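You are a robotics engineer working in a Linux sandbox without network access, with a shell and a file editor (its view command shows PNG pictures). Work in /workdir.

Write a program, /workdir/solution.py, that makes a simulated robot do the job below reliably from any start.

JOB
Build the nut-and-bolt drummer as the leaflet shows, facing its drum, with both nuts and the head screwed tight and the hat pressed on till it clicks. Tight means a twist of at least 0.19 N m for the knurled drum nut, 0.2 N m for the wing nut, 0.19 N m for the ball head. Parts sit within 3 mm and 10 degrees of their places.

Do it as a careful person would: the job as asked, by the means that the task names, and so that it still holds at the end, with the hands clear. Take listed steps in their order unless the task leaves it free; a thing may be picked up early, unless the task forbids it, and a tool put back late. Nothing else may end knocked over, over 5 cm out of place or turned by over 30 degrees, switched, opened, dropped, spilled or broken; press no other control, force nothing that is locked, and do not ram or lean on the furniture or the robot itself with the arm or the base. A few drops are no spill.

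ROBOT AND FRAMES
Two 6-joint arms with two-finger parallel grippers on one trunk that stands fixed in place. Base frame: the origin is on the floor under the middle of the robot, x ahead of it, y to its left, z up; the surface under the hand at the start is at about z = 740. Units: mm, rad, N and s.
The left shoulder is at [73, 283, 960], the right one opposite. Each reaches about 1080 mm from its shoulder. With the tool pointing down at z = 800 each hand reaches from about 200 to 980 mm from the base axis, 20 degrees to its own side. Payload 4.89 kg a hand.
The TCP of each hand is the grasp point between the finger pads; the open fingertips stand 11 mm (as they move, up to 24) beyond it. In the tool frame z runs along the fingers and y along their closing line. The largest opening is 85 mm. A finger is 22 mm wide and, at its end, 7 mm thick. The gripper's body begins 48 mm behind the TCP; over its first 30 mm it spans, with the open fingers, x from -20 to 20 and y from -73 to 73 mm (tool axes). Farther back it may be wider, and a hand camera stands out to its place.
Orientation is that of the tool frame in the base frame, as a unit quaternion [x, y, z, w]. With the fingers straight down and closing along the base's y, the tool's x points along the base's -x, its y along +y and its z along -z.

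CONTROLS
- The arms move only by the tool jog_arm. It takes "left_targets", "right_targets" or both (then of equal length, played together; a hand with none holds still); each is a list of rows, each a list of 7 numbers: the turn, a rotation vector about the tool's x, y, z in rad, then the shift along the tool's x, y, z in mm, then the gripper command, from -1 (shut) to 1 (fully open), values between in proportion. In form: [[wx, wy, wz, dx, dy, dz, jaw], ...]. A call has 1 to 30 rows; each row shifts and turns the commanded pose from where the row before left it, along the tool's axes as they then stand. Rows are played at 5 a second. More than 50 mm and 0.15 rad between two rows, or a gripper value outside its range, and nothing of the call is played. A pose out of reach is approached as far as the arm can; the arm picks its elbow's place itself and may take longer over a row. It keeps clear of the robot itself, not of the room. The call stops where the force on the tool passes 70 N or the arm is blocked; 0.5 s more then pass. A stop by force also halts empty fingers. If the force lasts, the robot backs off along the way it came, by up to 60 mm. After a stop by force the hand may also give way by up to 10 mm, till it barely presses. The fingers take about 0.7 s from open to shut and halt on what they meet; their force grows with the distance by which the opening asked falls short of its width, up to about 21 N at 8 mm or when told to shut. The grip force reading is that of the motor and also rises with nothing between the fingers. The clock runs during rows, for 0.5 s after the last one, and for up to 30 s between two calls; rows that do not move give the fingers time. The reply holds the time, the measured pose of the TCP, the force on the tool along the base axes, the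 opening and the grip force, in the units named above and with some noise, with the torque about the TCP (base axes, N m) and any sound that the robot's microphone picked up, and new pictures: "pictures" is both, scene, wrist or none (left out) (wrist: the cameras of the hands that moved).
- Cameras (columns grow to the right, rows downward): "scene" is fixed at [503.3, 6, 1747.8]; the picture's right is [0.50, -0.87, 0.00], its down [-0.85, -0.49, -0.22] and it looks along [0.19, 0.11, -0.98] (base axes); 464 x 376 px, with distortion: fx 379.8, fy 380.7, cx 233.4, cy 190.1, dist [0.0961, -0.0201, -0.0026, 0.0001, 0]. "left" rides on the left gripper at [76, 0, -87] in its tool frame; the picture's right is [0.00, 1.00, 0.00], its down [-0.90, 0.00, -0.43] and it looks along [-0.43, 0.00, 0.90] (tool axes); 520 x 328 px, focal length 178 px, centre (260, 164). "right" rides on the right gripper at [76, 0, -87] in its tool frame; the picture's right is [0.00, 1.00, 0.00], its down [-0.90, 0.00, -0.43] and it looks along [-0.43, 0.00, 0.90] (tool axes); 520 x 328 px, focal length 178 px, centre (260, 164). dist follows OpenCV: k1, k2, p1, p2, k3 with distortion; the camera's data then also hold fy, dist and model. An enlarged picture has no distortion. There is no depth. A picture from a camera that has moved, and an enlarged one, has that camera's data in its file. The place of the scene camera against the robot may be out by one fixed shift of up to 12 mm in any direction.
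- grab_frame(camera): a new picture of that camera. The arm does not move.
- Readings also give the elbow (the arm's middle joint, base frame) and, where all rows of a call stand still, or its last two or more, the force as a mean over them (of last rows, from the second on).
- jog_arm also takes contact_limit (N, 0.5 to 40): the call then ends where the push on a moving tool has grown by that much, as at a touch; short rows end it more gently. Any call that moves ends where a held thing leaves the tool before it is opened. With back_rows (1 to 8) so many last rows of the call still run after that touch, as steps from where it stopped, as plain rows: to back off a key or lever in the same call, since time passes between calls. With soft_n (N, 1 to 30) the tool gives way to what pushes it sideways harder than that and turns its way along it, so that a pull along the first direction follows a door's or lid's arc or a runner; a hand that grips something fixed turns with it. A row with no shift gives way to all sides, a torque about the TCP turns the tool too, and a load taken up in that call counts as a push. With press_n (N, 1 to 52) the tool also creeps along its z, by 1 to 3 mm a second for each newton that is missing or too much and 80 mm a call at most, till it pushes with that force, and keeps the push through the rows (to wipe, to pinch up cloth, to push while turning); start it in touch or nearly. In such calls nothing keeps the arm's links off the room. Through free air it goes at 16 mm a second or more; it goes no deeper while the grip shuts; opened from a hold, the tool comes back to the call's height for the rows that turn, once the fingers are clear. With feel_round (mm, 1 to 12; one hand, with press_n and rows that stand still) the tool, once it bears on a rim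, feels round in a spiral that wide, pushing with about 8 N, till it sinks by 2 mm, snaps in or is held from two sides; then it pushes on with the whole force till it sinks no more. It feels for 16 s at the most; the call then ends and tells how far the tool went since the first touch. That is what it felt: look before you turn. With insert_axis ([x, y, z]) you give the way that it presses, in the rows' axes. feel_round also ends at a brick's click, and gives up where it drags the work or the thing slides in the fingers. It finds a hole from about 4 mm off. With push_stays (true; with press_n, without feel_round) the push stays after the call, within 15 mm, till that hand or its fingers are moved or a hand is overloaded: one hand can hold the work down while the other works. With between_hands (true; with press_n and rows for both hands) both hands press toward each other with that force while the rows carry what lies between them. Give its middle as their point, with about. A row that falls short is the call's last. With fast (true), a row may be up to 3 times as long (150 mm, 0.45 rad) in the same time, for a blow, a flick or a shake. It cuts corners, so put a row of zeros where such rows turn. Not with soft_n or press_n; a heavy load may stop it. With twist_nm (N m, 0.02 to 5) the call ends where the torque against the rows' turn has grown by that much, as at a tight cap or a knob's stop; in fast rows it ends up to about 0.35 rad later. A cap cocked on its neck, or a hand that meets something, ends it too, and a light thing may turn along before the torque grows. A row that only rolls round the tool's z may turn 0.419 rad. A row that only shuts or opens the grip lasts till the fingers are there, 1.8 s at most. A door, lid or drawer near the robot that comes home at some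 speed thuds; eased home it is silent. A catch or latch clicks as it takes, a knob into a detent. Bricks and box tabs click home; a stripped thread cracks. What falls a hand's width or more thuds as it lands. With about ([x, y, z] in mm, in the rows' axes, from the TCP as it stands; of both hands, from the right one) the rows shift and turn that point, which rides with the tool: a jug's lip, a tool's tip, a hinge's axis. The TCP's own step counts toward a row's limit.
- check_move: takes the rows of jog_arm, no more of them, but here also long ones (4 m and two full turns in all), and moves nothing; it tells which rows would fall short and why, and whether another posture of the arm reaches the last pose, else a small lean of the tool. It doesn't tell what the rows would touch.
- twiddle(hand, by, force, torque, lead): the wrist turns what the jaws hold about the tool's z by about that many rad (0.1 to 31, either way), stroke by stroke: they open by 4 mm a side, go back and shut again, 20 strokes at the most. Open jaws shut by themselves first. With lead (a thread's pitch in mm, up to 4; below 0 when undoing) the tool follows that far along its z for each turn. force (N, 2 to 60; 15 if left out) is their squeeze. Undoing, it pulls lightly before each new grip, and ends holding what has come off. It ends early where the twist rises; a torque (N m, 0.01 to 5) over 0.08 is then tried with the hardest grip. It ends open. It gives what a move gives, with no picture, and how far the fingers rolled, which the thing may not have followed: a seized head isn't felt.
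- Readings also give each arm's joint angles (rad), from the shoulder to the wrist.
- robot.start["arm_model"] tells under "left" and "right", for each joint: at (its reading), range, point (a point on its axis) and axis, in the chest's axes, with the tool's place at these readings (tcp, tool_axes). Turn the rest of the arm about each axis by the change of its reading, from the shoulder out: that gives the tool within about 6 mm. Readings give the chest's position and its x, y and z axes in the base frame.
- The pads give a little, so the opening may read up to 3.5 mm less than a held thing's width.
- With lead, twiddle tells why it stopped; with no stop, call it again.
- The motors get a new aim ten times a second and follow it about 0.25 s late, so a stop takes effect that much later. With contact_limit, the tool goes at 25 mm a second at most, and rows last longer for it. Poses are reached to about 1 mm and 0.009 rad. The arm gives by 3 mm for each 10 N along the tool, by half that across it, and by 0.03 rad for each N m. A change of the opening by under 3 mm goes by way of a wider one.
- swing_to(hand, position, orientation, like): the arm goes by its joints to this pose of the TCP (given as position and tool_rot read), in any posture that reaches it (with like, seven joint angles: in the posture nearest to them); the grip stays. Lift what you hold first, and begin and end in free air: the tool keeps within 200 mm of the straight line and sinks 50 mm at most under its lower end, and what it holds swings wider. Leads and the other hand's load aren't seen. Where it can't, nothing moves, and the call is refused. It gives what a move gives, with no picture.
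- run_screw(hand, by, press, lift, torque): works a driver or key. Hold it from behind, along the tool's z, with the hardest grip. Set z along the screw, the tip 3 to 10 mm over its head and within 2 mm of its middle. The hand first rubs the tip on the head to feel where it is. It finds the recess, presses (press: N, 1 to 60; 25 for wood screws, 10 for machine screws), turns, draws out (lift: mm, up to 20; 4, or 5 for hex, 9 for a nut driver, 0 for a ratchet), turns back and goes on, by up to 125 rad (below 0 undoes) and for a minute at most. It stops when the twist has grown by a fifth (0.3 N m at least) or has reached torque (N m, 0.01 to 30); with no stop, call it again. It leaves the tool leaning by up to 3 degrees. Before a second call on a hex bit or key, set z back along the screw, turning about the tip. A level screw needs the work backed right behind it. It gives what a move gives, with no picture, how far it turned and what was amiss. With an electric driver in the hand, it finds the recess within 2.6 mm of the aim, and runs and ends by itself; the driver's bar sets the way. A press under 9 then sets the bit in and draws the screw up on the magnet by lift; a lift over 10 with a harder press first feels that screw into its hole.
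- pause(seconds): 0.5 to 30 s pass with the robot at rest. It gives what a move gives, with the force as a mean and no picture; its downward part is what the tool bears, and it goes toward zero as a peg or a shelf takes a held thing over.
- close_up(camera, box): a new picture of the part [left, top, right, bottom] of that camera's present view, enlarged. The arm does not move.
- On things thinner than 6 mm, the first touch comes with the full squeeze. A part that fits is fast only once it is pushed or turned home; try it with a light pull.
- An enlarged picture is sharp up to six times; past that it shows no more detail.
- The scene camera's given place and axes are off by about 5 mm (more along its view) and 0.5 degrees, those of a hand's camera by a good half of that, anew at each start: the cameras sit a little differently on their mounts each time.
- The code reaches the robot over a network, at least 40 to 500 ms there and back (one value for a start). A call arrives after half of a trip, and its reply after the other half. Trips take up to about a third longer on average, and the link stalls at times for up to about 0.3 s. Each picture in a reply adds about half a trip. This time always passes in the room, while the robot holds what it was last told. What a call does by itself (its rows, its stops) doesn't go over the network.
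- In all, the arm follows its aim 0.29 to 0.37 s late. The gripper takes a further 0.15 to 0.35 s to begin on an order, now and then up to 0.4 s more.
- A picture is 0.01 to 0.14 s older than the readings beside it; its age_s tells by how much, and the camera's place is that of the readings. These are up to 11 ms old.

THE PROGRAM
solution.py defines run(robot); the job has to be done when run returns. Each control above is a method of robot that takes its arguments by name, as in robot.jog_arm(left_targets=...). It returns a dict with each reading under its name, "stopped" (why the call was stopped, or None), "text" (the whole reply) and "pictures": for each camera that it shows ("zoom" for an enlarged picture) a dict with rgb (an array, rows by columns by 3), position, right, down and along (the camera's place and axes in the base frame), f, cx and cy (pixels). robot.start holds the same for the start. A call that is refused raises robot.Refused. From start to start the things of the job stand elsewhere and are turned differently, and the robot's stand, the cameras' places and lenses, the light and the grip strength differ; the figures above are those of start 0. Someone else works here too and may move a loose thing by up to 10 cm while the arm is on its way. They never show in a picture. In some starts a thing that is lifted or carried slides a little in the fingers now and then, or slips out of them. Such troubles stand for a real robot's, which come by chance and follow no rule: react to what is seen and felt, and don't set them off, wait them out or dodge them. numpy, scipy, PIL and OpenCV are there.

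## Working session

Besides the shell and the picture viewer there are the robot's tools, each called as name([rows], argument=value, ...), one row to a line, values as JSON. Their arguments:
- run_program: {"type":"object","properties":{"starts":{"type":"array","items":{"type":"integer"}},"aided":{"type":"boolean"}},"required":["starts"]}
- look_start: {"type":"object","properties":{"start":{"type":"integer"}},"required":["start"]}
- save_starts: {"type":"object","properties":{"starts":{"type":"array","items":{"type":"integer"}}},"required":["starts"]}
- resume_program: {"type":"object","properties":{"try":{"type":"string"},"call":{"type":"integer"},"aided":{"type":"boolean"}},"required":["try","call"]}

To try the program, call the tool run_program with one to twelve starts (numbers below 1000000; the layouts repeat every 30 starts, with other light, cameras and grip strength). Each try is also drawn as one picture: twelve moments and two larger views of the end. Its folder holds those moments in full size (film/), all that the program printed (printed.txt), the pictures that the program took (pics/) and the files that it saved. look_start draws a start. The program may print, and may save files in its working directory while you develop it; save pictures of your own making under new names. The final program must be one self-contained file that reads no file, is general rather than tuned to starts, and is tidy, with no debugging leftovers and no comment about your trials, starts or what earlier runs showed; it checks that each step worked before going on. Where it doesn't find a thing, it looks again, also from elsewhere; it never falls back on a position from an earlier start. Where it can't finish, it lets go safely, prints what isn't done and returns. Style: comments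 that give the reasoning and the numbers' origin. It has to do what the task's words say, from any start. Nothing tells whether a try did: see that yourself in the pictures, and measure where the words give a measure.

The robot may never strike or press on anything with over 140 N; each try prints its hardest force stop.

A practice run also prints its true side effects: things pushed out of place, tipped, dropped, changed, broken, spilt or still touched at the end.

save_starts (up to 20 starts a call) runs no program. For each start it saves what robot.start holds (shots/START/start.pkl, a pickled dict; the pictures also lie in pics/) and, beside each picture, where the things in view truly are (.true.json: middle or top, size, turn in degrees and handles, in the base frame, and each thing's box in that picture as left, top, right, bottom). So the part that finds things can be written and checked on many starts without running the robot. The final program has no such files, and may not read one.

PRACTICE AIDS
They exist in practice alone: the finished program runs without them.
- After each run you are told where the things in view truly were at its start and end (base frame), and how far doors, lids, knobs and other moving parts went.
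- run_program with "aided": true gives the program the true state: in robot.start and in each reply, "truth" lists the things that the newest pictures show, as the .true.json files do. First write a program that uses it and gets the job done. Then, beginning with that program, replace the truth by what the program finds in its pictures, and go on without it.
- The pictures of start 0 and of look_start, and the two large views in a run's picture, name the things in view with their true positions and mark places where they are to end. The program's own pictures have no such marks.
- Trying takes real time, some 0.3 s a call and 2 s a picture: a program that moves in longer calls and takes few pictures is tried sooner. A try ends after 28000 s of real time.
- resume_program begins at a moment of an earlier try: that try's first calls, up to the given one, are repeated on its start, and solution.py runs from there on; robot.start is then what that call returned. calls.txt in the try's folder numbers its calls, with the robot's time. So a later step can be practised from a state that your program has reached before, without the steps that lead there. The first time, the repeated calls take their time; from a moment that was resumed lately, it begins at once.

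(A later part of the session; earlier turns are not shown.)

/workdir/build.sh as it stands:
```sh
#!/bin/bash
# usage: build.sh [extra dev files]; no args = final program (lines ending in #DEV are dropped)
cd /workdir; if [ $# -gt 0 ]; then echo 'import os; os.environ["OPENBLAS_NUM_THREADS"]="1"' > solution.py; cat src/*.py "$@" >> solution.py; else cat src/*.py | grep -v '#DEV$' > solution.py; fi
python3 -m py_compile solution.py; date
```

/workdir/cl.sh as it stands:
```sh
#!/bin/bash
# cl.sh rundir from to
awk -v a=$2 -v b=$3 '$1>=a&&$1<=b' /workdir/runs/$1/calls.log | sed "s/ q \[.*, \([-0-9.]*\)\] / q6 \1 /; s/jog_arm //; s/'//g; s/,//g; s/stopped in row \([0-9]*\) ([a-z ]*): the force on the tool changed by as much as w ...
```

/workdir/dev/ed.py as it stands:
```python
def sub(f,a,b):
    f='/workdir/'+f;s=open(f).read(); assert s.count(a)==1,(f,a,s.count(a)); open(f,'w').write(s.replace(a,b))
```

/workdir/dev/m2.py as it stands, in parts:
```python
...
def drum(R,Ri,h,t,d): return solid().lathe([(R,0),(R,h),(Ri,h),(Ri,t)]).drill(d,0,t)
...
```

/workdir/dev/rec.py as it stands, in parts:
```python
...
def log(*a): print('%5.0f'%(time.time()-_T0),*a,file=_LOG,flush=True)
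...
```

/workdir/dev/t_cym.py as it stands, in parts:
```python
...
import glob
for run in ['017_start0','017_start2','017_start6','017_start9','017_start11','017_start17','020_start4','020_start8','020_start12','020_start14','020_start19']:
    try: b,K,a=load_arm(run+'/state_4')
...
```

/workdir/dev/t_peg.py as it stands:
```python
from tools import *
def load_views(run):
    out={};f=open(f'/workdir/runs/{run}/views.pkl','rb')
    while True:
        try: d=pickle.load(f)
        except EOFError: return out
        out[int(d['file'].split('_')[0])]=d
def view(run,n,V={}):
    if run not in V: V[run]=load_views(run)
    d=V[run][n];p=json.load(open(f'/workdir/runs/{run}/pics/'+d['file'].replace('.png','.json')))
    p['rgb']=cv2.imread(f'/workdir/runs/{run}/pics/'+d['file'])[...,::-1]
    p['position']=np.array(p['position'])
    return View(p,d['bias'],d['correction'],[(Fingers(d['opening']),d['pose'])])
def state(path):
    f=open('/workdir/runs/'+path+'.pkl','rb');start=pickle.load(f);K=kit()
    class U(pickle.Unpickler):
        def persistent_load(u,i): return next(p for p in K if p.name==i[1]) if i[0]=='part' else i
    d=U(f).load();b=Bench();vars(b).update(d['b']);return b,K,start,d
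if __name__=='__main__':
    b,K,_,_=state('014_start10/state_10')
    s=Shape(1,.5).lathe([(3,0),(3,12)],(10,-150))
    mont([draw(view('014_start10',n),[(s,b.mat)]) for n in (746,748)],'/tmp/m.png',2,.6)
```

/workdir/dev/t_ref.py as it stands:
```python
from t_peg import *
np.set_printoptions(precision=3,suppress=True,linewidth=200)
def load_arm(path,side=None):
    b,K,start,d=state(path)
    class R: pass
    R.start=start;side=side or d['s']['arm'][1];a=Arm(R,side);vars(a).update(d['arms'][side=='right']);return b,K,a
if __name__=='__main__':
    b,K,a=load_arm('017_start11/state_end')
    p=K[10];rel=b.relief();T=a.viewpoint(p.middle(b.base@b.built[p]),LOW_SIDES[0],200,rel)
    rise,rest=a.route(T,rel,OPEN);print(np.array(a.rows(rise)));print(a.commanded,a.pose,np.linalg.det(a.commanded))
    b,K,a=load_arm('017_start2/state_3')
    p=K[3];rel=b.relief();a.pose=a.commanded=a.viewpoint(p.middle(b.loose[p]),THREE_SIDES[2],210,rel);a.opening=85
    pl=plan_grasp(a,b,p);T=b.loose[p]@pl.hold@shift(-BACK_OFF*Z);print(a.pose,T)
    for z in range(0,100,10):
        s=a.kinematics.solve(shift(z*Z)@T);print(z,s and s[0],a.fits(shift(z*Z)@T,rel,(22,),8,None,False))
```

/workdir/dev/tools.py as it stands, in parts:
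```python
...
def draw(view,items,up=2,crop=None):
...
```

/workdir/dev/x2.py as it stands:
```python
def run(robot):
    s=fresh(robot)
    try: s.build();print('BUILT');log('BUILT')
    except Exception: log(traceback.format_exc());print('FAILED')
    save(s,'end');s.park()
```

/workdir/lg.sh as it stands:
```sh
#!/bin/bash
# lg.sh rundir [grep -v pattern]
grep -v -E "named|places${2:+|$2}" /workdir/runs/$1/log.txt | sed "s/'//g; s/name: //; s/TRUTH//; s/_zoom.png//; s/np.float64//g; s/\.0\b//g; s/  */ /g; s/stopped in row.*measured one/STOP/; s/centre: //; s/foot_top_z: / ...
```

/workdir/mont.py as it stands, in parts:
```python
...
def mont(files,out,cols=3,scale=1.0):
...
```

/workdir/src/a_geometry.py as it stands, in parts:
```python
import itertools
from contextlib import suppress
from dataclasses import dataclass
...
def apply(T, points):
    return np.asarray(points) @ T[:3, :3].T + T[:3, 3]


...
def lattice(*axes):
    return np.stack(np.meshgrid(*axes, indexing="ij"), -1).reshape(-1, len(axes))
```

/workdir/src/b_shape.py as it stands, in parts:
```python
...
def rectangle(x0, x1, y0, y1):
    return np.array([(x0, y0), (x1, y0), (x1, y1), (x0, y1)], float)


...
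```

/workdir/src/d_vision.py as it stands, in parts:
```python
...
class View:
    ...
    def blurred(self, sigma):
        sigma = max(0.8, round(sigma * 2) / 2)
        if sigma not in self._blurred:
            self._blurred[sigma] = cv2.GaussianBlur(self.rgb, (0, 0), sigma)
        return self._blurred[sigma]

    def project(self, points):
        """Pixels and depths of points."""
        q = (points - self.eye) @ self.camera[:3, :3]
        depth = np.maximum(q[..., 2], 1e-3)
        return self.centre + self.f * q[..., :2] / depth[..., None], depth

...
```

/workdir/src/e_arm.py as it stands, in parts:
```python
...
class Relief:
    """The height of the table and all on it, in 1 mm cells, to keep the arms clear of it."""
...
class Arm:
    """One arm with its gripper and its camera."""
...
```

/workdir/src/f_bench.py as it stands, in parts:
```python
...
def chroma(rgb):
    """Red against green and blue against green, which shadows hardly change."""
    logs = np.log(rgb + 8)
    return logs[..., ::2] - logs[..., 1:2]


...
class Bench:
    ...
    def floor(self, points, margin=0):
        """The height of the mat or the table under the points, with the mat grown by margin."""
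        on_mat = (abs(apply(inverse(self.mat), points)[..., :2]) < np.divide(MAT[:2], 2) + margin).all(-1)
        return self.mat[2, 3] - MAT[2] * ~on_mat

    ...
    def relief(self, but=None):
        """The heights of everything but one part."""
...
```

```bash
cd /workdir && python3 - <<'E'
import sys; sys.path.insert(0,'dev')
from ed import sub
sub('src/a_geometry.py','import itertools\n','''"""Build the nut-and-bolt drummer.

The leaflet's order is: drum, skin and knurled nut on the middle post; tube,
cymbal and wing nut on the outer post; then stool, legs, spring, arms, head and
hat on the square post, with the legs and the arms toward the drum.

The bores have about 0.4 mm of play, far less than the cameras' given places are
off. So each hand's camera is first calibrated on the drummer's base, and all
things are then measured by fitting the edges of their shapes to close-ups.
For each part the program

1. measures it anew, and plans a grasp that suits both where it lies and its post
   (a part that lies badly is first stood up on the mat);
2. carries it over, sees how it sits in the fingers and where the base now stands;
3. feels it onto its post, and screws it tight or presses it on if it needs that;
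4. lets go, and measures it on its post before going on.

After any mishap the hand is emptied safely, and the part is looked for again.
"""

import itertools
''')
E
cat > dev/lint.py <<'E'
import ast,glob,collections,re
for f in sorted(glob.glob('/workdir/src/*.py')):
    for i,l in enumerate(open(f),1):
        if len(l.rstrip())>120 and not l.rstrip().endswith('#DEV'): print(f[13:],i,len(l),l.strip()[:60])
src=''.join(l for f in sorted(glob.glob('/workdir/src/*.py')) for l in open(f) if not l.rstrip().endswith('#DEV'))
t=ast.parse(src);loads=collections.Counter();defs=set()
for n in ast.walk(t):
    if isinstance(n,ast.Name): loads[n.id]+=isinstance(n.ctx,ast.Load);defs.add(n.id)
    if isinstance(n,ast.Attribute): loads[n.attr]+=isinstance(n.ctx,ast.Load);defs.add(n.attr)
    if isinstance(n,(ast.FunctionDef,ast.ClassDef)): defs.add(n.name)
    if isinstance(n,ast.alias): defs.add(n.asname or n.name)
print('unused',[d for d in defs if not loads[d] and not d.startswith('_')])
for fn in ast.walk(t):
    if isinstance(fn,ast.FunctionDef):
        L={n.id for n in ast.walk(fn) if isinstance(n,ast.Name) and isinstance(n.ctx,ast.Load)}
        S={n.id for n in ast.walk(fn) if isinstance(n,ast.Name)}|{a.arg for a in fn.args.args}
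        if S-L-{'_','self'}: print(fn.name,S-L-{'_','self'})
print(len(src.splitlines()),'lines')
E
python3 dev/lint.py; ./build.sh dev/rec.py dev/x2.py; rm -rf runs/00* runs/01[0-3]_*; df -h /workdir | tail -1
```

```text
g_grasp.py 219 125 if fingers_pass(part, holds[k], widths[k]) and all(arm.fits(
g_grasp.py 224 127 stretched = any(arm.kinematics.solve(shift(110 * Z) @ T, roo
g_grasp.py 225 124 return Plan(total[aside, k, choice] + stretched, holds[k], *
h_scout.py 102 124 close += [arm.look(apply(bench.base, [(x, 0, top - 10)]), be
h_scout.py 105 123 T, correction = fit_camera(bench.base_shape, T, wide + close
unused ['joints', 'run']
catch_thread {'rest'}
2240 lines
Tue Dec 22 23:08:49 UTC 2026
/dev/vda        252G  3.8G   78G   5% /
```

run_program(starts=[3,4,8,12,14,19], aided=true)

```text
start 3: the program ran to its end; ended at 1768 s after 1141 calls; force stops 0; side effects: none; picture: runs/025_start3/film.png
truly, at the start (base frame, mm): copper drum middle [754.0, 53.0, 769.0], turned 59.0 degrees; drum skin middle [620.0, -305.0, 764.0], turned -90.0 degrees; cymbal tube middle [700.0, -220.0, 786.0], turned -90.0 degrees; cymbal middle [705.0, -305.0, 765.0], turned -90.0 degrees; long stool nut middle [573.0, -17.0, 765.0], turned -117.0 degrees; leg piece middle [623.0, 116.0, 759.0], turned 165.0 degrees; body spring middle [824.0, -25.0, 759.0], turned 10.0 degrees; arm piece middle [751.0, 184.0, 757.0], turned -45.0 degrees; knurled drum nut middle [795.0, 113.0, 758.0], turned -178.0 degrees; wing nut middle [767.0, -30.0, 760.0], turned 23.0 degrees; ball head middle [634.0, 218.0, 767.0], turned -57.0 degrees; hat middle [818.0, -260.0, 756.0], turned -100.0 degrees; folded blue t-shirt middle [670.0, -528.0, 771.0], turned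 -89.0 degrees; folded blue t-shirt middle [678.0, -523.0, 750.0], turned -91.0 degrees; drummer base middle [645.0, -70.0, 804.0], turned -90.0 degrees; green work mat middle [690.0, -70.0, 767.0], turned -90.0 degrees
truly, at the end (base frame, mm): copper drum middle [647.0, -82.0, 777.0], turned 29.0 degrees; drum skin middle [647.0, -82.0, 796.0], turned -136.0 degrees; cymbal tube middle [646.0, -130.0, 794.0], turned -136.0 degrees; cymbal middle [646.0, -130.0, 828.0], turned -91.0 degrees; long stool nut middle [648.0, -14.0, 773.0], turned -91.0 degrees; leg piece middle [647.0, -30.0, 780.0], turned -91.0 degrees; body spring middle [647.0, -15.0, 818.0], turned -12.0 degrees; arm piece middle [647.0, -37.0, 827.0], turned -91.0 degrees; knurled drum nut middle [646.0, -82.0, 805.0], turned -161.0 degrees; wing nut middle [645.0, -130.0, 840.0], turned 53.0 degrees; ball head middle [648.0, -15.0, 865.0], turned 54.0 degrees; hat middle [648.0, -15.0, 882.0], turned -91.0 degrees; folded blue t-shirt middle [670.0, -528.0, 771.0], turned -89.0 degrees; red t-shirt middle [687.0, 397.0, 779.0], its own corners (two of the hem, then the upper outer ends) [[713.0, 336.0, 745.0], [666.0, 387.0, 745.0], [699.0, 504.0, 745.0], [728.0, 421.0, 745.0]], the middle of its top edge [706.0, 412.0, 823.0], 17% lying open; white basket middle [675.0, 415.0, 770.0], turned -90.0 degrees; folded blue t-shirt middle [678.0, -523.0, 750.0], turned -91.0 degrees
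copper drum: in place
drum skin: in place
knurled drum nut: in place
cymbal tube: in place
cymbal: in place
wing nut: in place
long stool nut: in place
leg piece: the right hand was stopped in row 7 (right hand): the held thing left the tool; the commanded pose is now the measured one; looking again
leg piece: in place
body spring: in place
arm piece: in place
ball head: in place
hat: the right hand was stopped in row 20 (right hand): the held thing left the tool; the commanded pose is now the measured one; looking again
hat: in place
BUILT

start 4: the program ran to its end; ended at 1393 s after 960 calls; force stops 0; side effects: none; picture: runs/025_start4/film.png
truly, at the start (base frame, mm): copper drum middle [629.0, 51.0, 758.0], turned -151.0 degrees; drum skin middle [720.0, -105.0, 764.0], turned -90.0 degrees; cymbal tube middle [800.0, -20.0, 786.0], turned -90.0 degrees; cymbal middle [805.0, -105.0, 765.0], turned -90.0 degrees; long stool nut middle [629.0, 370.0, 754.0], turned -178.0 degrees; leg piece middle [885.0, 308.0, 759.0], turned -7.0 degrees; body spring middle [821.0, 221.0, 770.0], turned 125.0 degrees; arm piece middle [606.0, 150.0, 746.0], turned -136.0 degrees; knurled drum nut middle [812.0, 82.0, 758.0], turned -143.0 degrees; wing nut middle [925.0, -102.0, 749.0], turned 95.0 degrees; ball head middle [883.0, 387.0, 767.0], turned 57.0 degrees; hat middle [760.0, 244.0, 758.0], turned 12.0 degrees; folded blue t-shirt middle [770.0, -328.0, 771.0], turned -89.0 degrees; folded blue t-shirt middle [778.0, -323.0, 750.0], turned -91.0 degrees; drummer base middle [745.0, 130.0, 804.0], turned -90.0 degrees; green work mat middle [790.0, 130.0, 767.0], turned -90.0 degrees
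truly, at the end (base frame, mm): copper drum middle [748.0, 120.0, 777.0], turned 160.0 degrees; drum skin middle [748.0, 120.0, 796.0], turned -80.0 degrees; cymbal tube middle [745.0, 73.0, 794.0], turned -17.0 degrees; cymbal middle [745.0, 72.0, 828.0], turned -93.0 degrees; long stool nut middle [752.0, 187.0, 773.0], turned -153.0 degrees; leg piece middle [750.0, 172.0, 780.0], turned -93.0 degrees; body spring middle [751.0, 187.0, 818.0], turned 127.0 degrees; arm piece middle [750.0, 164.0, 827.0], turned -93.0 degrees; knurled drum nut middle [748.0, 120.0, 805.0], turned -112.0 degrees; wing nut middle [745.0, 72.0, 840.0], turned -112.0 degrees; ball head middle [751.0, 187.0, 865.0], turned 88.0 degrees; hat middle [751.0, 187.0, 882.0], turned 27.0 degrees
copper drum: in place
drum skin: it is caught on something; looking again
drum skin: in place
knurled drum nut: in place
cymbal tube: in place
cymbal: in place
wing nut: in place
long stool nut: in place
leg piece: in place
body spring: in place
arm piece: in place
ball head: in place
hat: in place
BUILT

start 8: the program ran to its end; ended at 1905 s after 1132 calls; force stops 0; side effects: none; picture: runs/025_start8/film.png
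truly, at the start (base frame, mm): copper drum middle [632.0, -152.0, 769.0], turned -117.0 degrees; drum skin middle [670.0, -255.0, 764.0], turned -90.0 degrees; cymbal tube middle [750.0, -170.0, 786.0], turned -90.0 degrees; cymbal middle [755.0, -255.0, 765.0], turned -90.0 degrees; long stool nut middle [802.0, 49.0, 765.0], turned 36.0 degrees; leg piece middle [598.0, 198.0, 752.0], turned -85.0 degrees; body spring middle [724.0, 294.0, 759.0], turned -167.0 degrees; arm piece middle [812.0, 209.0, 757.0], turned -164.0 degrees; knurled drum nut middle [603.0, -20.0, 747.0], turned -76.0 degrees; wing nut middle [600.0, -306.0, 746.0], turned 103.0 degrees; ball head middle [629.0, 51.0, 767.0], turned -92.0 degrees; hat middle [830.0, -148.0, 758.0], turned -103.0 degrees; drummer base middle [695.0, -20.0, 804.0], turned -90.0 degrees; green work mat middle [740.0, -20.0, 767.0], turned -90.0 degrees
truly, at the end (base frame, mm): copper drum middle [699.0, -31.0, 777.0], turned -174.0 degrees; drum skin middle [699.0, -30.0, 796.0], turned -147.0 degrees; cymbal tube middle [689.0, -78.0, 794.0], turned -43.0 degrees; cymbal middle [689.0, -78.0, 828.0], turned -102.0 degrees; long stool nut middle [714.0, 35.0, 773.0], turned 17.0 degrees; leg piece middle [710.0, 20.0, 780.0], turned -103.0 degrees; body spring middle [715.0, 35.0, 818.0], turned 118.0 degrees; arm piece middle [709.0, 13.0, 827.0], turned -103.0 degrees; knurled drum nut middle [699.0, -31.0, 805.0], turned -16.0 degrees; wing nut middle [689.0, -78.0, 840.0], turned -12.0 degrees; ball head middle [714.0, 35.0, 865.0], turned -65.0 degrees; hat middle [714.0, 35.0, 882.0], turned -103.0 degrees; folded blue t-shirt middle [720.0, -478.0, 771.0], turned -89.0 degrees; red t-shirt middle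 [738.0, 464.0, 777.0], its own corners (two of the hem, then the upper outer ends) [[763.0, 391.0, 745.0], [716.0, 442.0, 745.0], [747.0, 566.0, 745.0], [777.0, 476.0, 745.0]], the middle of its top edge [770.0, 508.0, 793.0], 16% lying open; white basket middle [725.0, 470.0, 770.0], turned -90.0 degrees; folded blue t-shirt middle [728.0, -473.0, 750.0], turned -91.0 degrees
copper drum: in place
drum skin: in place
knurled drum nut: in place
cymbal tube: in place
cymbal: in place
wing nut: the right hand was stopped in row 8 (right hand): the held thing left the tool; the commanded pose is now the measured one; looking again
wing nut: in place
long stool nut: in place
leg piece: in place
body spring: the fingers met something on their way in; looking again
body spring: the fingers met something on their way in; looking again
body spring: the fingers met something on their way in; looking again
body spring: the fingers met something on their way in; looking again
body spring: in place
arm piece: in place
ball head: in place
hat: in place
BUILT

start 12: the program ran to its end; ended at 1389 s after 987 calls; force stops 0; side effects: none; picture: runs/025_start12/film.png
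truly, at the start (base frame, mm): copper drum middle [746.0, 95.0, 769.0], turned 15.0 degrees; drum skin middle [620.0, -155.0, 764.0], turned -90.0 degrees; cymbal tube middle [700.0, -70.0, 786.0], turned -90.0 degrees; cymbal middle [705.0, -155.0, 765.0], turned -90.0 degrees; long stool nut middle [521.0, -26.0, 754.0], turned -113.0 degrees; leg piece middle [545.0, 278.0, 748.0], turned -98.0 degrees; body spring middle [627.0, 213.0, 770.0], turned 16.0 degrees; arm piece middle [773.0, 200.0, 757.0], turned 3.0 degrees; knurled drum nut middle [539.0, 178.0, 747.0], turned -93.0 degrees; wing nut middle [550.0, -105.0, 749.0], turned -167.0 degrees; ball head middle [785.0, 364.0, 767.0], turned -105.0 degrees; hat middle [771.0, 260.0, 758.0], turned 87.0 degrees; folded blue t-shirt middle [670.0, -378.0, 771.0], turned -89.0 degrees; folded blue t-shirt middle [678.0, -373.0, 750.0], turned -91.0 degrees; red t-shirt middle [687.0, 547.0, 779.0], its own corners (two of the hem, then the upper outer ends) [[713.0, 486.0, 745.0], [666.0, 537.0, 745.0], [699.0, 654.0, 745.0], [728.0, 571.0, 745.0]], the middle of its top edge [706.0, 562.0, 823.0], 17% lying open; white basket middle [675.0, 565.0, 770.0], turned -90.0 degrees
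truly, at the end (base frame, mm): copper drum middle [648.0, 67.0, 777.0], turned 59.0 degrees; drum skin middle [648.0, 68.0, 796.0], turned -45.0 degrees; cymbal tube middle [647.0, 19.0, 794.0], turned -136.0 degrees; cymbal middle [647.0, 19.0, 828.0], turned -91.0 degrees; long stool nut middle [649.0, 134.0, 773.0], turned -89.0 degrees; leg piece middle [649.0, 119.0, 780.0], turned -91.0 degrees; body spring middle [649.0, 134.0, 818.0], turned 13.0 degrees; arm piece middle [649.0, 112.0, 827.0], turned -91.0 degrees; knurled drum nut middle [648.0, 67.0, 805.0], turned -17.0 degrees; wing nut middle [647.0, 19.0, 840.0], turned -114.0 degrees; ball head middle [649.0, 134.0, 865.0], turned -75.0 degrees; hat middle [649.0, 134.0, 882.0], turned 89.0 degrees; red t-shirt middle [687.0, 547.0, 779.0], its own corners (two of the hem, then the upper outer ends) [[713.0, 486.0, 745.0], [666.0, 537.0, 745.0], [699.0, 654.0, 745.0], [728.0, 571.0, 745.0]], the middle of its top edge [706.0, 562.0, 823.0], 17% lying open; folded blue t-shirt middle [670.0, -378.0, 771.0], turned -89.0 degrees; white basket middle [675.0, 565.0, 770.0], turned -90.0 degrees; folded blue t-shirt middle [678.0, -373.0, 750.0], turned -91.0 degrees
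copper drum: it no longer lies where it was measured; looking again
copper drum: in place
drum skin: in place
knurled drum nut: in place
cymbal tube: in place
cymbal: in place
wing nut: in place
long stool nut: in place
leg piece: in place
body spring: in place
arm piece: in place
ball head: in place
hat: in place
BUILT

start 14: the program ran to its end; ended at 1244 s after 912 calls; force stops 0; side effects: none; picture: runs/025_start14/film.png
truly, at the start (base frame, mm): copper drum middle [489.0, -142.0, 758.0], turned 59.0 degrees; drum skin middle [570.0, -255.0, 764.0], turned -90.0 degrees; cymbal tube middle [650.0, -170.0, 786.0], turned -90.0 degrees; cymbal middle [655.0, -255.0, 765.0], turned -90.0 degrees; long stool nut middle [492.0, 154.0, 754.0], turned -95.0 degrees; leg piece middle [523.0, 264.0, 753.0], turned -161.0 degrees; body spring middle [495.0, 58.0, 749.0], turned 76.0 degrees; arm piece middle [651.0, 127.0, 757.0], turned -167.0 degrees; knurled drum nut middle [475.0, 35.0, 747.0], turned 59.0 degrees; wing nut middle [658.0, -118.0, 760.0], turned 69.0 degrees; ball head middle [756.0, -6.0, 767.0], turned 90.0 degrees; hat middle [728.0, -270.0, 758.0], turned -14.0 degrees; folded blue t-shirt middle [620.0, -478.0, 771.0], turned -89.0 degrees; folded blue t-shirt middle [628.0, -473.0, 750.0], turned -91.0 degrees; red t-shirt middle [637.0, 447.0, 779.0], its own corners (two of the hem, then the upper outer ends) [[663.0, 386.0, 745.0], [616.0, 437.0, 745.0], [649.0, 554.0, 745.0], [677.0, 471.0, 745.0]], the middle of its top edge [656.0, 463.0, 823.0], 17% lying open; drummer base middle [595.0, -20.0, 804.0], turned -90.0 degrees
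truly, at the end (base frame, mm): copper drum middle [593.0, -31.0, 777.0], turned 13.0 degrees; drum skin middle [593.0, -31.0, 796.0], turned -137.0 degrees; cymbal tube middle [592.0, -79.0, 794.0], turned -31.0 degrees; cymbal middle [592.0, -79.0, 828.0], turned -91.0 degrees; long stool nut middle [594.0, 36.0, 773.0], turned -91.0 degrees; leg piece middle [593.0, 21.0, 780.0], turned -91.0 degrees; body spring middle [594.0, 36.0, 818.0], turned 112.0 degrees; arm piece middle [593.0, 13.0, 827.0], turned -92.0 degrees; knurled drum nut middle [593.0, -31.0, 805.0], turned 17.0 degrees; wing nut middle [592.0, -79.0, 840.0], turned 93.0 degrees; ball head middle [594.0, 36.0, 865.0], turned 111.0 degrees; hat middle [594.0, 36.0, 882.0], turned -30.0 degrees; folded blue t-shirt middle [620.0, -478.0, 771.0], turned -89.0 degrees; red t-shirt middle [637.0, 447.0, 779.0], its own corners (two of the hem, then the upper outer ends) [[663.0, 386.0, 745.0], [616.0, 437.0, 745.0], [649.0, 554.0, 745.0], [677.0, 471.0, 745.0]], the middle of its top edge [656.0, 463.0, 823.0], 17% lying open; white basket middle [625.0, 465.0, 770.0], turned -90.0 degrees; folded blue t-shirt middle [628.0, -473.0, 750.0], turned -91.0 degrees
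copper drum: in place
drum skin: in place
knurled drum nut: in place
cymbal tube: in place
cymbal: in place
wing nut: in place
long stool nut: in place
leg piece: in place
body spring: in place
arm piece: in place
ball head: in place
hat: in place
BUILT

start 19: the program ran to its end; ended at 1621 s after 1078 calls; force stops 0; side effects: none; picture: runs/025_start19/film.png
truly, at the start (base frame, mm): copper drum middle [549.0, -170.0, 764.0], turned 59.0 degrees; drum skin middle [620.0, -205.0, 764.0], turned -90.0 degrees; cymbal tube middle [700.0, -120.0, 786.0], turned -90.0 degrees; cymbal middle [705.0, -205.0, 765.0], turned -90.0 degrees; long stool nut middle [538.0, -74.0, 752.0], turned -90.0 degrees; leg piece middle [550.0, 102.0, 754.0], turned 14.0 degrees; body spring middle [836.0, 171.0, 758.0], turned 39.0 degrees; arm piece middle [764.0, 299.0, 756.0], turned 78.0 degrees; knurled drum nut middle [730.0, 133.0, 758.0], turned 139.0 degrees; wing nut middle [741.0, 191.0, 760.0], turned 64.0 degrees; ball head middle [600.0, 163.0, 767.0], turned -102.0 degrees; hat middle [658.0, 239.0, 758.0], turned 107.0 degrees; folded blue t-shirt middle [670.0, -428.0, 771.0], turned -89.0 degrees; folded blue t-shirt middle [678.0, -423.0, 750.0], turned -91.0 degrees; drummer base middle [645.0, 30.0, 804.0], turned -90.0 degrees; teal t-shirt middle [908.0, -437.0, 779.0], its own corners (two of the hem, then the upper outer ends) [[882.0, -376.0, 745.0], [929.0, -427.0, 745.0], [896.0, -544.0, 745.0], [867.0, -461.0, 745.0]], the middle of its top edge [889.0, -452.0, 823.0], 17% lying open
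truly, at the end (base frame, mm): copper drum middle [644.0, 17.0, 777.0], turned -18.0 degrees; drum skin middle [644.0, 18.0, 796.0], turned -47.0 degrees; cymbal tube middle [643.0, -29.0, 794.0], turned -137.0 degrees; cymbal middle [643.0, -30.0, 828.0], turned -92.0 degrees; long stool nut middle [647.0, 85.0, 773.0], turned -31.0 degrees; leg piece middle [646.0, 70.0, 780.0], turned -93.0 degrees; body spring middle [646.0, 85.0, 818.0], turned 22.0 degrees; arm piece middle [645.0, 63.0, 827.0], turned -93.0 degrees; knurled drum nut middle [644.0, 18.0, 805.0], turned -170.0 degrees; wing nut middle [643.0, -30.0, 840.0], turned 13.0 degrees; ball head middle [646.0, 85.0, 865.0], turned -78.0 degrees; hat middle [646.0, 85.0, 882.0], turned 88.0 degrees; red t-shirt middle [687.0, 497.0, 779.0], its own corners (two of the hem, then the upper outer ends) [[713.0, 436.0, 745.0], [666.0, 487.0, 745.0], [699.0, 604.0, 745.0], [728.0, 521.0, 745.0]], the middle of its top edge [706.0, 512.0, 823.0], 17% lying open; folded blue t-shirt middle [670.0, -428.0, 771.0], turned -89.0 degrees; white basket middle [675.0, 515.0, 770.0], turned -90.0 degrees; folded blue t-shirt middle [678.0, -423.0, 750.0], turned -91.0 degrees
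copper drum: in place
drum skin: in place
knurled drum nut: it no longer lies where it was measured; looking again
knurled drum nut: in place
cymbal tube: in place
cymbal: in place
wing nut: in place
long stool nut: in place
leg piece: in place
body spring: in place
arm piece: in place
ball head: in place
hat: in place
BUILT
```

```bash
cd /workdir; cat > sum.sh <<'E'
#!/bin/bash
for r in /workdir/runs/$1_*; do echo "== $(basename $r) saved $(grep -c SAVED $r/log.txt) pecks $(grep -c peck $r/log.txt) $(tail -1 $r/printed.txt | cut -c1-150)"; grep -E "MISHAP|Trouble|Error|final False" $r/log.txt | cut -c1-130; done
E
chmod +x sum.sh; ./sum.sh 025
```

```text
== 025_start12 saved 13 pecks 12 BUILT
  401 MISHAP copper drum it no longer lies where it was measured
== 025_start14 saved 13 pecks 12 BUILT
== 025_start19 saved 13 pecks 20 BUILT
  594 MISHAP knurled drum nut it no longer lies where it was measured
== 025_start3 saved 13 pecks 12 BUILT
 1681 MISHAP leg piece the right hand was stopped in row 7 (right hand): the held thing left the tool; the commanded pose is now t
 1770 plan left 7.26 24.7 34.7 final False lean 23.0 55.0 tip [-1.16  0.    5.55] goal [610.39  68.57 765.23]
 1888 plan left 5.45 12.0 22.0 final False lean 11.0 50.0 tip [-1.68  6.28  6.  ] goal [608.55  53.11 767.03]
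 2624 plan right 4.73 18.6 28.6 final False lean 10.0 30.0 tip [-5.8   3.35  7.93] goal [610.23  69.64 750.87]
 2673 MISHAP hat the right hand was stopped in row 20 (right hand): the held thing left the tool; the commanded pose is now the me
== 025_start4 saved 13 pecks 13 BUILT
  467 MISHAP drum skin it is caught on something
 1045 plan right 5.03 32.5 42.5 final False lean 15.0 15.0 tip [ 0.   -7.48  9.27] goal [709.79  -9.74 751.45]
 2123 plan left 4.13 18.6 28.6 final False lean 0.0 0.0 tip [-5.2   3.    3.03] goal [709.91 -10.21 751.45]
== 025_start8 saved 13 pecks 13 BUILT
 1228 plan right 8.07 18.459952473157728 28.459952473157728 final False lean 0.0 53.0 tip [-5.12 -1.92 13.14] goal [ 664.39 -161.5
 1276 plan right 7.3 26.228259069788464 36.228259069788464 final False lean 60.0 11.0 tip [9.84 3.05 2.44] goal [664.59 118.47 754
 1302 MISHAP wing nut the right hand was stopped in row 8 (right hand): the held thing left the tool; the commanded pose is now th
 1360 plan right 8.08 15.071527690935655 25.071527690935653 final False lean 15.0 57.0 tip [-3.18 -2.82  8.2 ] goal [ 664.89 -158.
 2129 MISHAP body spring the fingers met something on their way in
 2182 MISHAP body spring the fingers met something on their way in
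 2202 MISHAP body spring the fingers met something on their way in
 2271 MISHAP body spring the fingers met something on their way in
```

View /workdir/runs/025_start8/film.png

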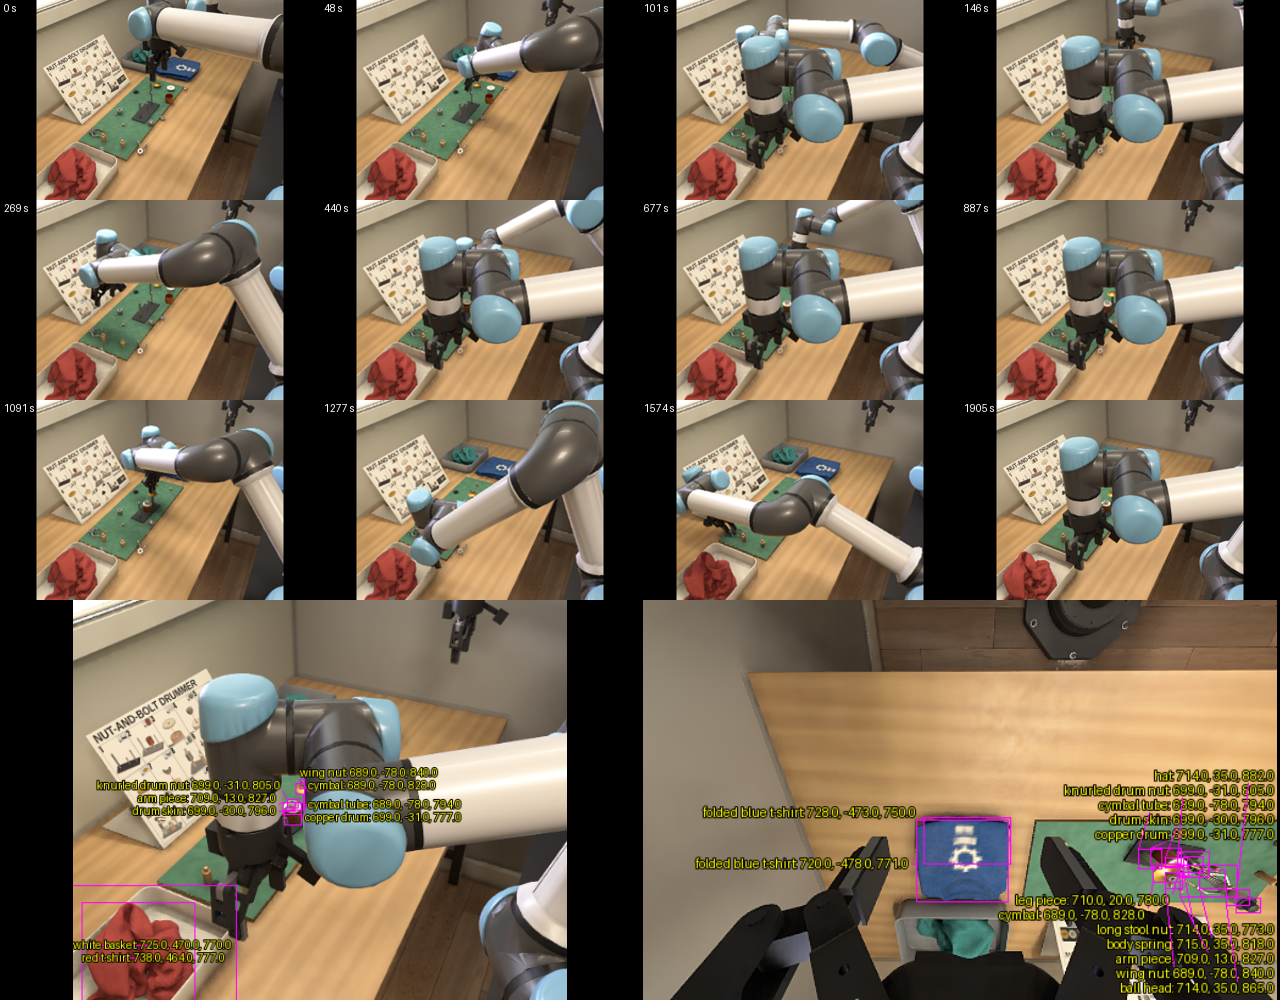

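```bash
cd /workdir && cp -r src bak/src025; ./lg.sh 025_start8 "hover|base|held" | sed -n '/SAVED 8/,/SAVED 9/p' | cut -c1-150; echo; ./lg.sh 025_start4 "hover|base|held" | sed -n '/SAVED 1 /,/SAVED 2/p' | cut -c1-150; grep " base [0-9]" runs/025_start8/log.txt | awk '{v=$NF; gsub(/[\[\]]/,"",v); if (v>0.6||v<-0.6) print}' | cut -c1-90; grep SAVED runs/025_start8/log.txt | tr '\n' ' '
```

```text
 2025 SAVED 8 798
 2107 inspect body spring 0.35 [723.73 294.09 757.89] [-0.15 0.19 -1.49] 0
 2107 plan left 0.44 20 30 final True lean 0 0 tip [ 0. 0. 14.5] goal [713.38 33.91 798.73]
 2120 last look 892 0.5 [ 0.09 -0.06 -0.03]
 2129 MISHAP body spring the fingers met something on their way in
 2155 inspect body spring 0.37 [723.85 294.44 757.85] [ 0.13 0.35 -0.04] 0
 2156 plan left 0.46 20 30 final True lean 0 0 tip [ 0. 0. 14.5] goal [713.38 33.91 798.73]
 2178 last look 909 0.5 [-0.14 -0.08 -0.23]
 2182 MISHAP body spring the fingers met something on their way in
 2193 inspect body spring 0.41 [723.58 294.2 757.7 ] [-0.27 -0.24 -0.15] 0
 2194 plan left 0.46 20 30 final True lean 0 0 tip [ 0. 0. 12.5] goal [713.38 33.91 798.73]
 2198 last look 923 0.45 [ 0.13 -0.01 -0.07]
 2202 MISHAP body spring the fingers met something on their way in
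 2257 inspect body spring 0.39 [723.58 294.11 757.68] [-0. -0.09 -0.02] 0
 2257 plan left 0.5 20 30 final True lean 0 0 tip [ 0. 0. 12.5] goal [713.38 33.91 798.73]
 2265 last look 937 0.48 [-0.04 -0.07 -0.09]
 2271 MISHAP body spring the fingers met something on their way in
 2287 inspect body spring 0.39 [723.81 294.09 757.77] [ 0.23 -0.02 0.09] 0
 2287 plan left 0.53 20 30 final True lean 0 0 tip [ 0. 0. 12.5] goal [713.38 33.91 798.73]
 2295 last look 952 0.56 [-0.13 0.15 0. ]
 2327 peck 58 [-0.13 0.03 53.44] [-0.6 -0.8 -0.4]
 2339 peck 48.4 [-0.03 0.25 42.87] [ 0.1 0.5 -1.1]
 2354 slid to [-0.33 0.44 0.29] 0 [-4.2 1.9 2.1]
 2378 on post 978 0.47 [-0.48 1.02 0.03] [ 1.06 -0.13 7.15]
 2380 {body spring, [715, 34, 818], yaw: 118, tilt: 0, [799, 837]}
 2380 SAVED 9 924

 439 SAVED 1 210
 450 inspect drum skin 0.84 [ 720.03 -104.97 765.2 ] [-0.07 -0.08 1.09] 0
 450 plan left 0.94 44 54 final True lean 0 0 tip [ 0. 0. -3.] goal [744.89 117.72 800.06]
 455 last look 250 0.81 [-0.17 -0.07 -0.18]
 467 MISHAP drum skin it is caught on something
 478 inspect drum skin 0.84 [ 719.26 -105.04 764.86] [-0.77 -0.06 -0.35] 0
 479 plan left 0.96 44 54 final True lean 0 0 tip [ 0. 0. -3.] goal [744.89 117.72 800.06]
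 482 last look 267 0.8 [-0.01 -0.08 -0.05]
 504 peck 10 [0.63 0.22 4.59] [0.1 0.2 0.3]
 506 slid to [0.55 0.01 4.73] 4.999994202542439 [ 0.4 -1.1 0.4]
 520 on post 287 0.88 [-0.56 0.29 0.31] [ 0.02 -0.11 2.34]
 521 {drum skin, [745, 119, 796], yaw: -77, tilt: 0, [795, 798]}
 521 SAVED 2 261
  532 base 259_zoom.png 0 0.54 [0.08 0.4 ] [-0.08]
  622 base 303_zoom.png 0 0.51 [ 0.06 -0.24] [-0.19]
  701 base 346_zoom.png 0 0.72 [ 0.1  -0.38] [-0.01]
  799 base 375_zoom.png 0 0.53 [0.25 0.16] [-0.17]
  828 base 383_zoom.png 0 0.58 [-0.09 -0.04] [-0.11]
  854 base 390_zoom.png 0 0.59 [0.03 0.13] [-0.09]
  878 base 398_zoom.png 0 0.58 [0.12 0.24] [-0.03]
  931 base 413_zoom.png 0 0.58 [-0.02 -0.16] [-0.05]
  985 base 421_zoom.png 0 0.58 [-0.62 -0.48] [-0.43]
  998 base 428_zoom.png 0 0.59 [-0.03 -0.08] [-0.01]
 1056 base 446_zoom.png 0 0.62 [ 0.02 -0.34] [-0.34]
 1141 base 488_zoom.png 0 0.57 [ 0.01 -0.29] [-0.16]
 1209 base 528_zoom.png 0 0.55 [-0.27 -0.49] [-0.29]
 1482 base 645_zoom.png 0 0.51 [-0.3  -0.31] [-0.12]
 1504 base 662_zoom.png 0 0.55 [-0.59  0.93] [-0.45]
 1543 base 676_zoom.png 0 0.53 [ 0.34 -0.33] [-0.1]
 1627 base 705_zoom.png 0 0.54 [-0.33  0.05] [-0.11]
 1692 base 719_zoom.png 0 0.56 [0.3  0.23] [-0.02]
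 1722 base 727_zoom.png 0 0.56 [-0.22 -0.18] [-0.03]
 1746 base 734_zoom.png 0 0.52 [-0.22 -0.19] [-0.04]
 1973 base 833_zoom.png 0 0.51 [0.14 0.02] [-0.13]
 2024 base 850_zoom.png 0 0.52 [-0.28 -0.3 ] [-0.19]
 2451 base 1003_zoom.png 0 0.53 [0.27 0.17] [-0.17]
 2563 base 1033_zoom.png 0 0.44 [-0.6  -0.28] [-0.04]
 2632 base 1057_zoom.png 0 0.5 [-0.07 -0.06] [-0.09]
 2781 base 1088_zoom.png 0 0.49 [-0.37  0.23] [-0.11]
 2814 base 1095_zoom.png 0 0.52 [-0.18  0.01] [-0.1]
 3029 base 1119_zoom.png 0 0.56 [-0.03 -0.07] [-0.17]
 3072 base 1126_zoom.png 0 0.56 [-0.06  0.17] [-0.01]
 3199 base 1161_zoom.png 0 0.53 [ 0.35 -0.17] [-0.21]
 3253 base 1176_zoom.png 0 0.52 [-0.06  0.2 ] [-0.05]
  489 SAVED 0 208   579 SAVED 1 248   657 SAVED 2 289  1058 SAVED 3 407  1142 SAVED 4 447  1211 SAVED 5 486  1805 SAVED 6 701  1910 SAVED 7 747  2025 SAVED 8 798  2380 SAVED 9 924  2566 SAVED 10 977  3117 SAVED 11 1078  3285 SAVED end 1131 
```

```bash
cd /workdir && cat > /tmp/a.py <<'E'
import sys; sys.path.insert(0,'/workdir/dev')
from t_ref import *
ims=[]
for run in ('025_start8','025_start3','025_start4','025_start12','025_start14','025_start19'):
    b,K,a=load_arm(run+'/state_0');h=b.relief().heights;c=(b.mat[:2,3]-Relief.CORNER).astype(int)
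    h=h[c[0]-300:c[0]+300,c[1]-475:c[1]+475][::-1,::-1]
    im=cv2.applyColorMap(((h-738)*2).clip(0,255).astype(np.uint8),cv2.COLORMAP_TURBO)[...,::-1].copy()
    cv2.rectangle(im,(475-340,300-95),(0,300+125),(255,255,255),1)
    ims.append(cv2.resize(im,(520,328)))
run='025_start8';V=load_views(run)
ims+=[draw(view(run,n),[],up=1) for n in (892,937,952)]
mont(ims,'/tmp/m.png',3,1)
E
python3 /tmp/a.py; ./cl.sh 025_start8 835 900 | grep TOUCH
```

```text
850 t 1433.7 l 9 {cl: 4.0} p [724.6 294.4 784.2] o 30.1 0.1 F [-0.2 -0.4 0.0] M [-0.01 -0.02 -0.04] q6 -0.483 TOUCH7
864 t 1458.3 l 9 {cl: 4.0} p [722.7 293.8 781.3] o 29.3 0.1 F [-0.4 -1.6 0.4] M [0.05 0.07 -0.02] q6 0.75 TOUCH7
878 t 1483.7 l 9 {cl: 4.0} p [724.7 295.1 778.1] o 30.5 0.0 F [0.4 -0.2 0.3] M [0.0 0.03 -0.01] q6 -1.105 TOUCH8
```

View /tmp/m.png

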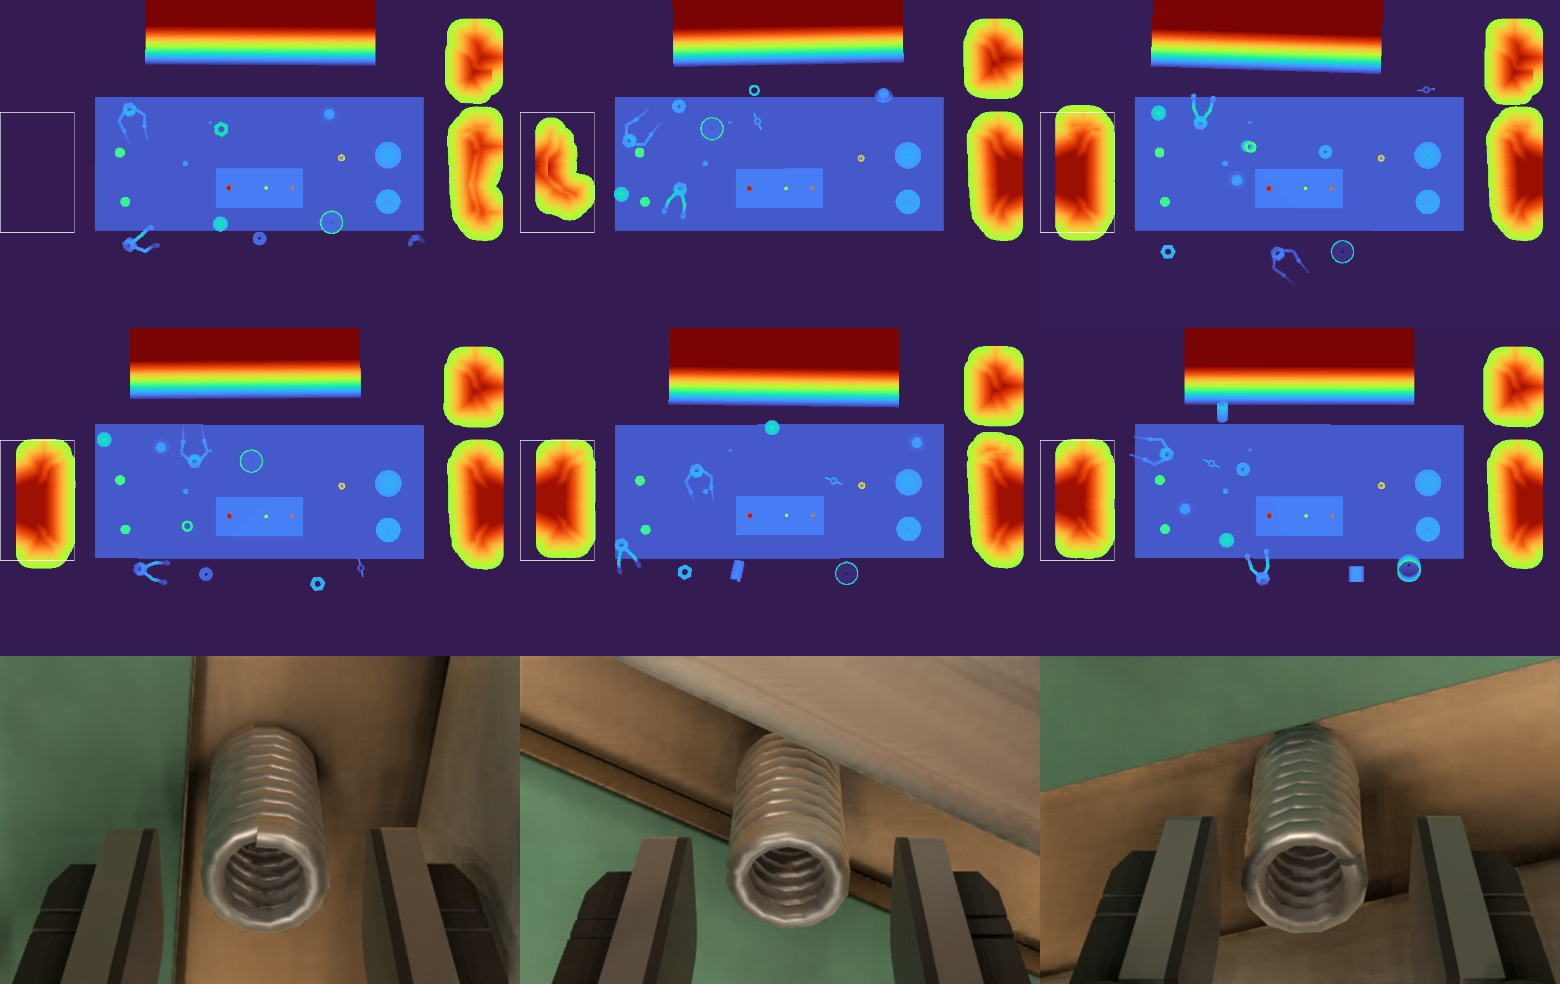

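```bash
cd /workdir && cat > dev/t_clut.py <<'E'
from t_ref import *
def patch_view(run,b,off):
    V=load_views(run);c=apply(b.mat,off)
    n=min((n for n in V if n<260),key=lambda n:np.linalg.norm((V[n]['pose']@Arm.CAMERA)[:3,3]-c-380*Z))
    return view(run,n),c
if __name__=='__main__':
  ims=[]
  for run in ('025_start8','025_start3','025_start4','025_start14','017_start6','017_start9'):
    b,K,a=load_arm(run+'/state_0');v,c=patch_view(run,b,(-35,300,0))
    pts=c+lattice(np.arange(-130,131.),np.arange(-145,146.),[0]);pts[:,2]=b.floor(pts)
    px=v.project(pts)[0].astype(np.float32).reshape(261,291,2);rgb=cv2.remap(v.blurred(.8),px,None,cv2.INTER_LINEAR)
    strip=((b.floor(pts,25)>b.floor(pts,8))).reshape(261,291);ch=chroma(rgb);ref=np.median(ch[strip],0)
    d=ch-ref;print(run,ref,np.percentile(d[strip],[5,95],axis=0).T.ravel())
    ims+=[rgb.astype(np.uint8)]+[cv2.applyColorMap((128+d[...,k]*400).clip(0,255).astype(np.uint8),cv2.COLORMAP_TURBO)[...,::-1] for k in (0,1)]
  mont(ims,'/tmp/m.png',6,.9)
E
cd dev; python3 t_clut.py
```

```text
025_start8 [ 0.233 -0.341] [-0.107  0.022 -0.047  0.144]
025_start3 [ 0.199 -0.315] [-0.012  0.018 -0.032  0.023]
025_start4 [ 0.193 -0.258] [-0.013  0.016 -0.042  0.023]
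025_start14 [ 0.199 -0.277] [-0.033  0.021 -0.058  0.04 ]
017_start6 [ 0.177 -0.26 ] [-0.013  0.023 -0.035  0.016]
017_start9 [ 0.24  -0.246] [-0.014  0.02  -0.034  0.021]
```

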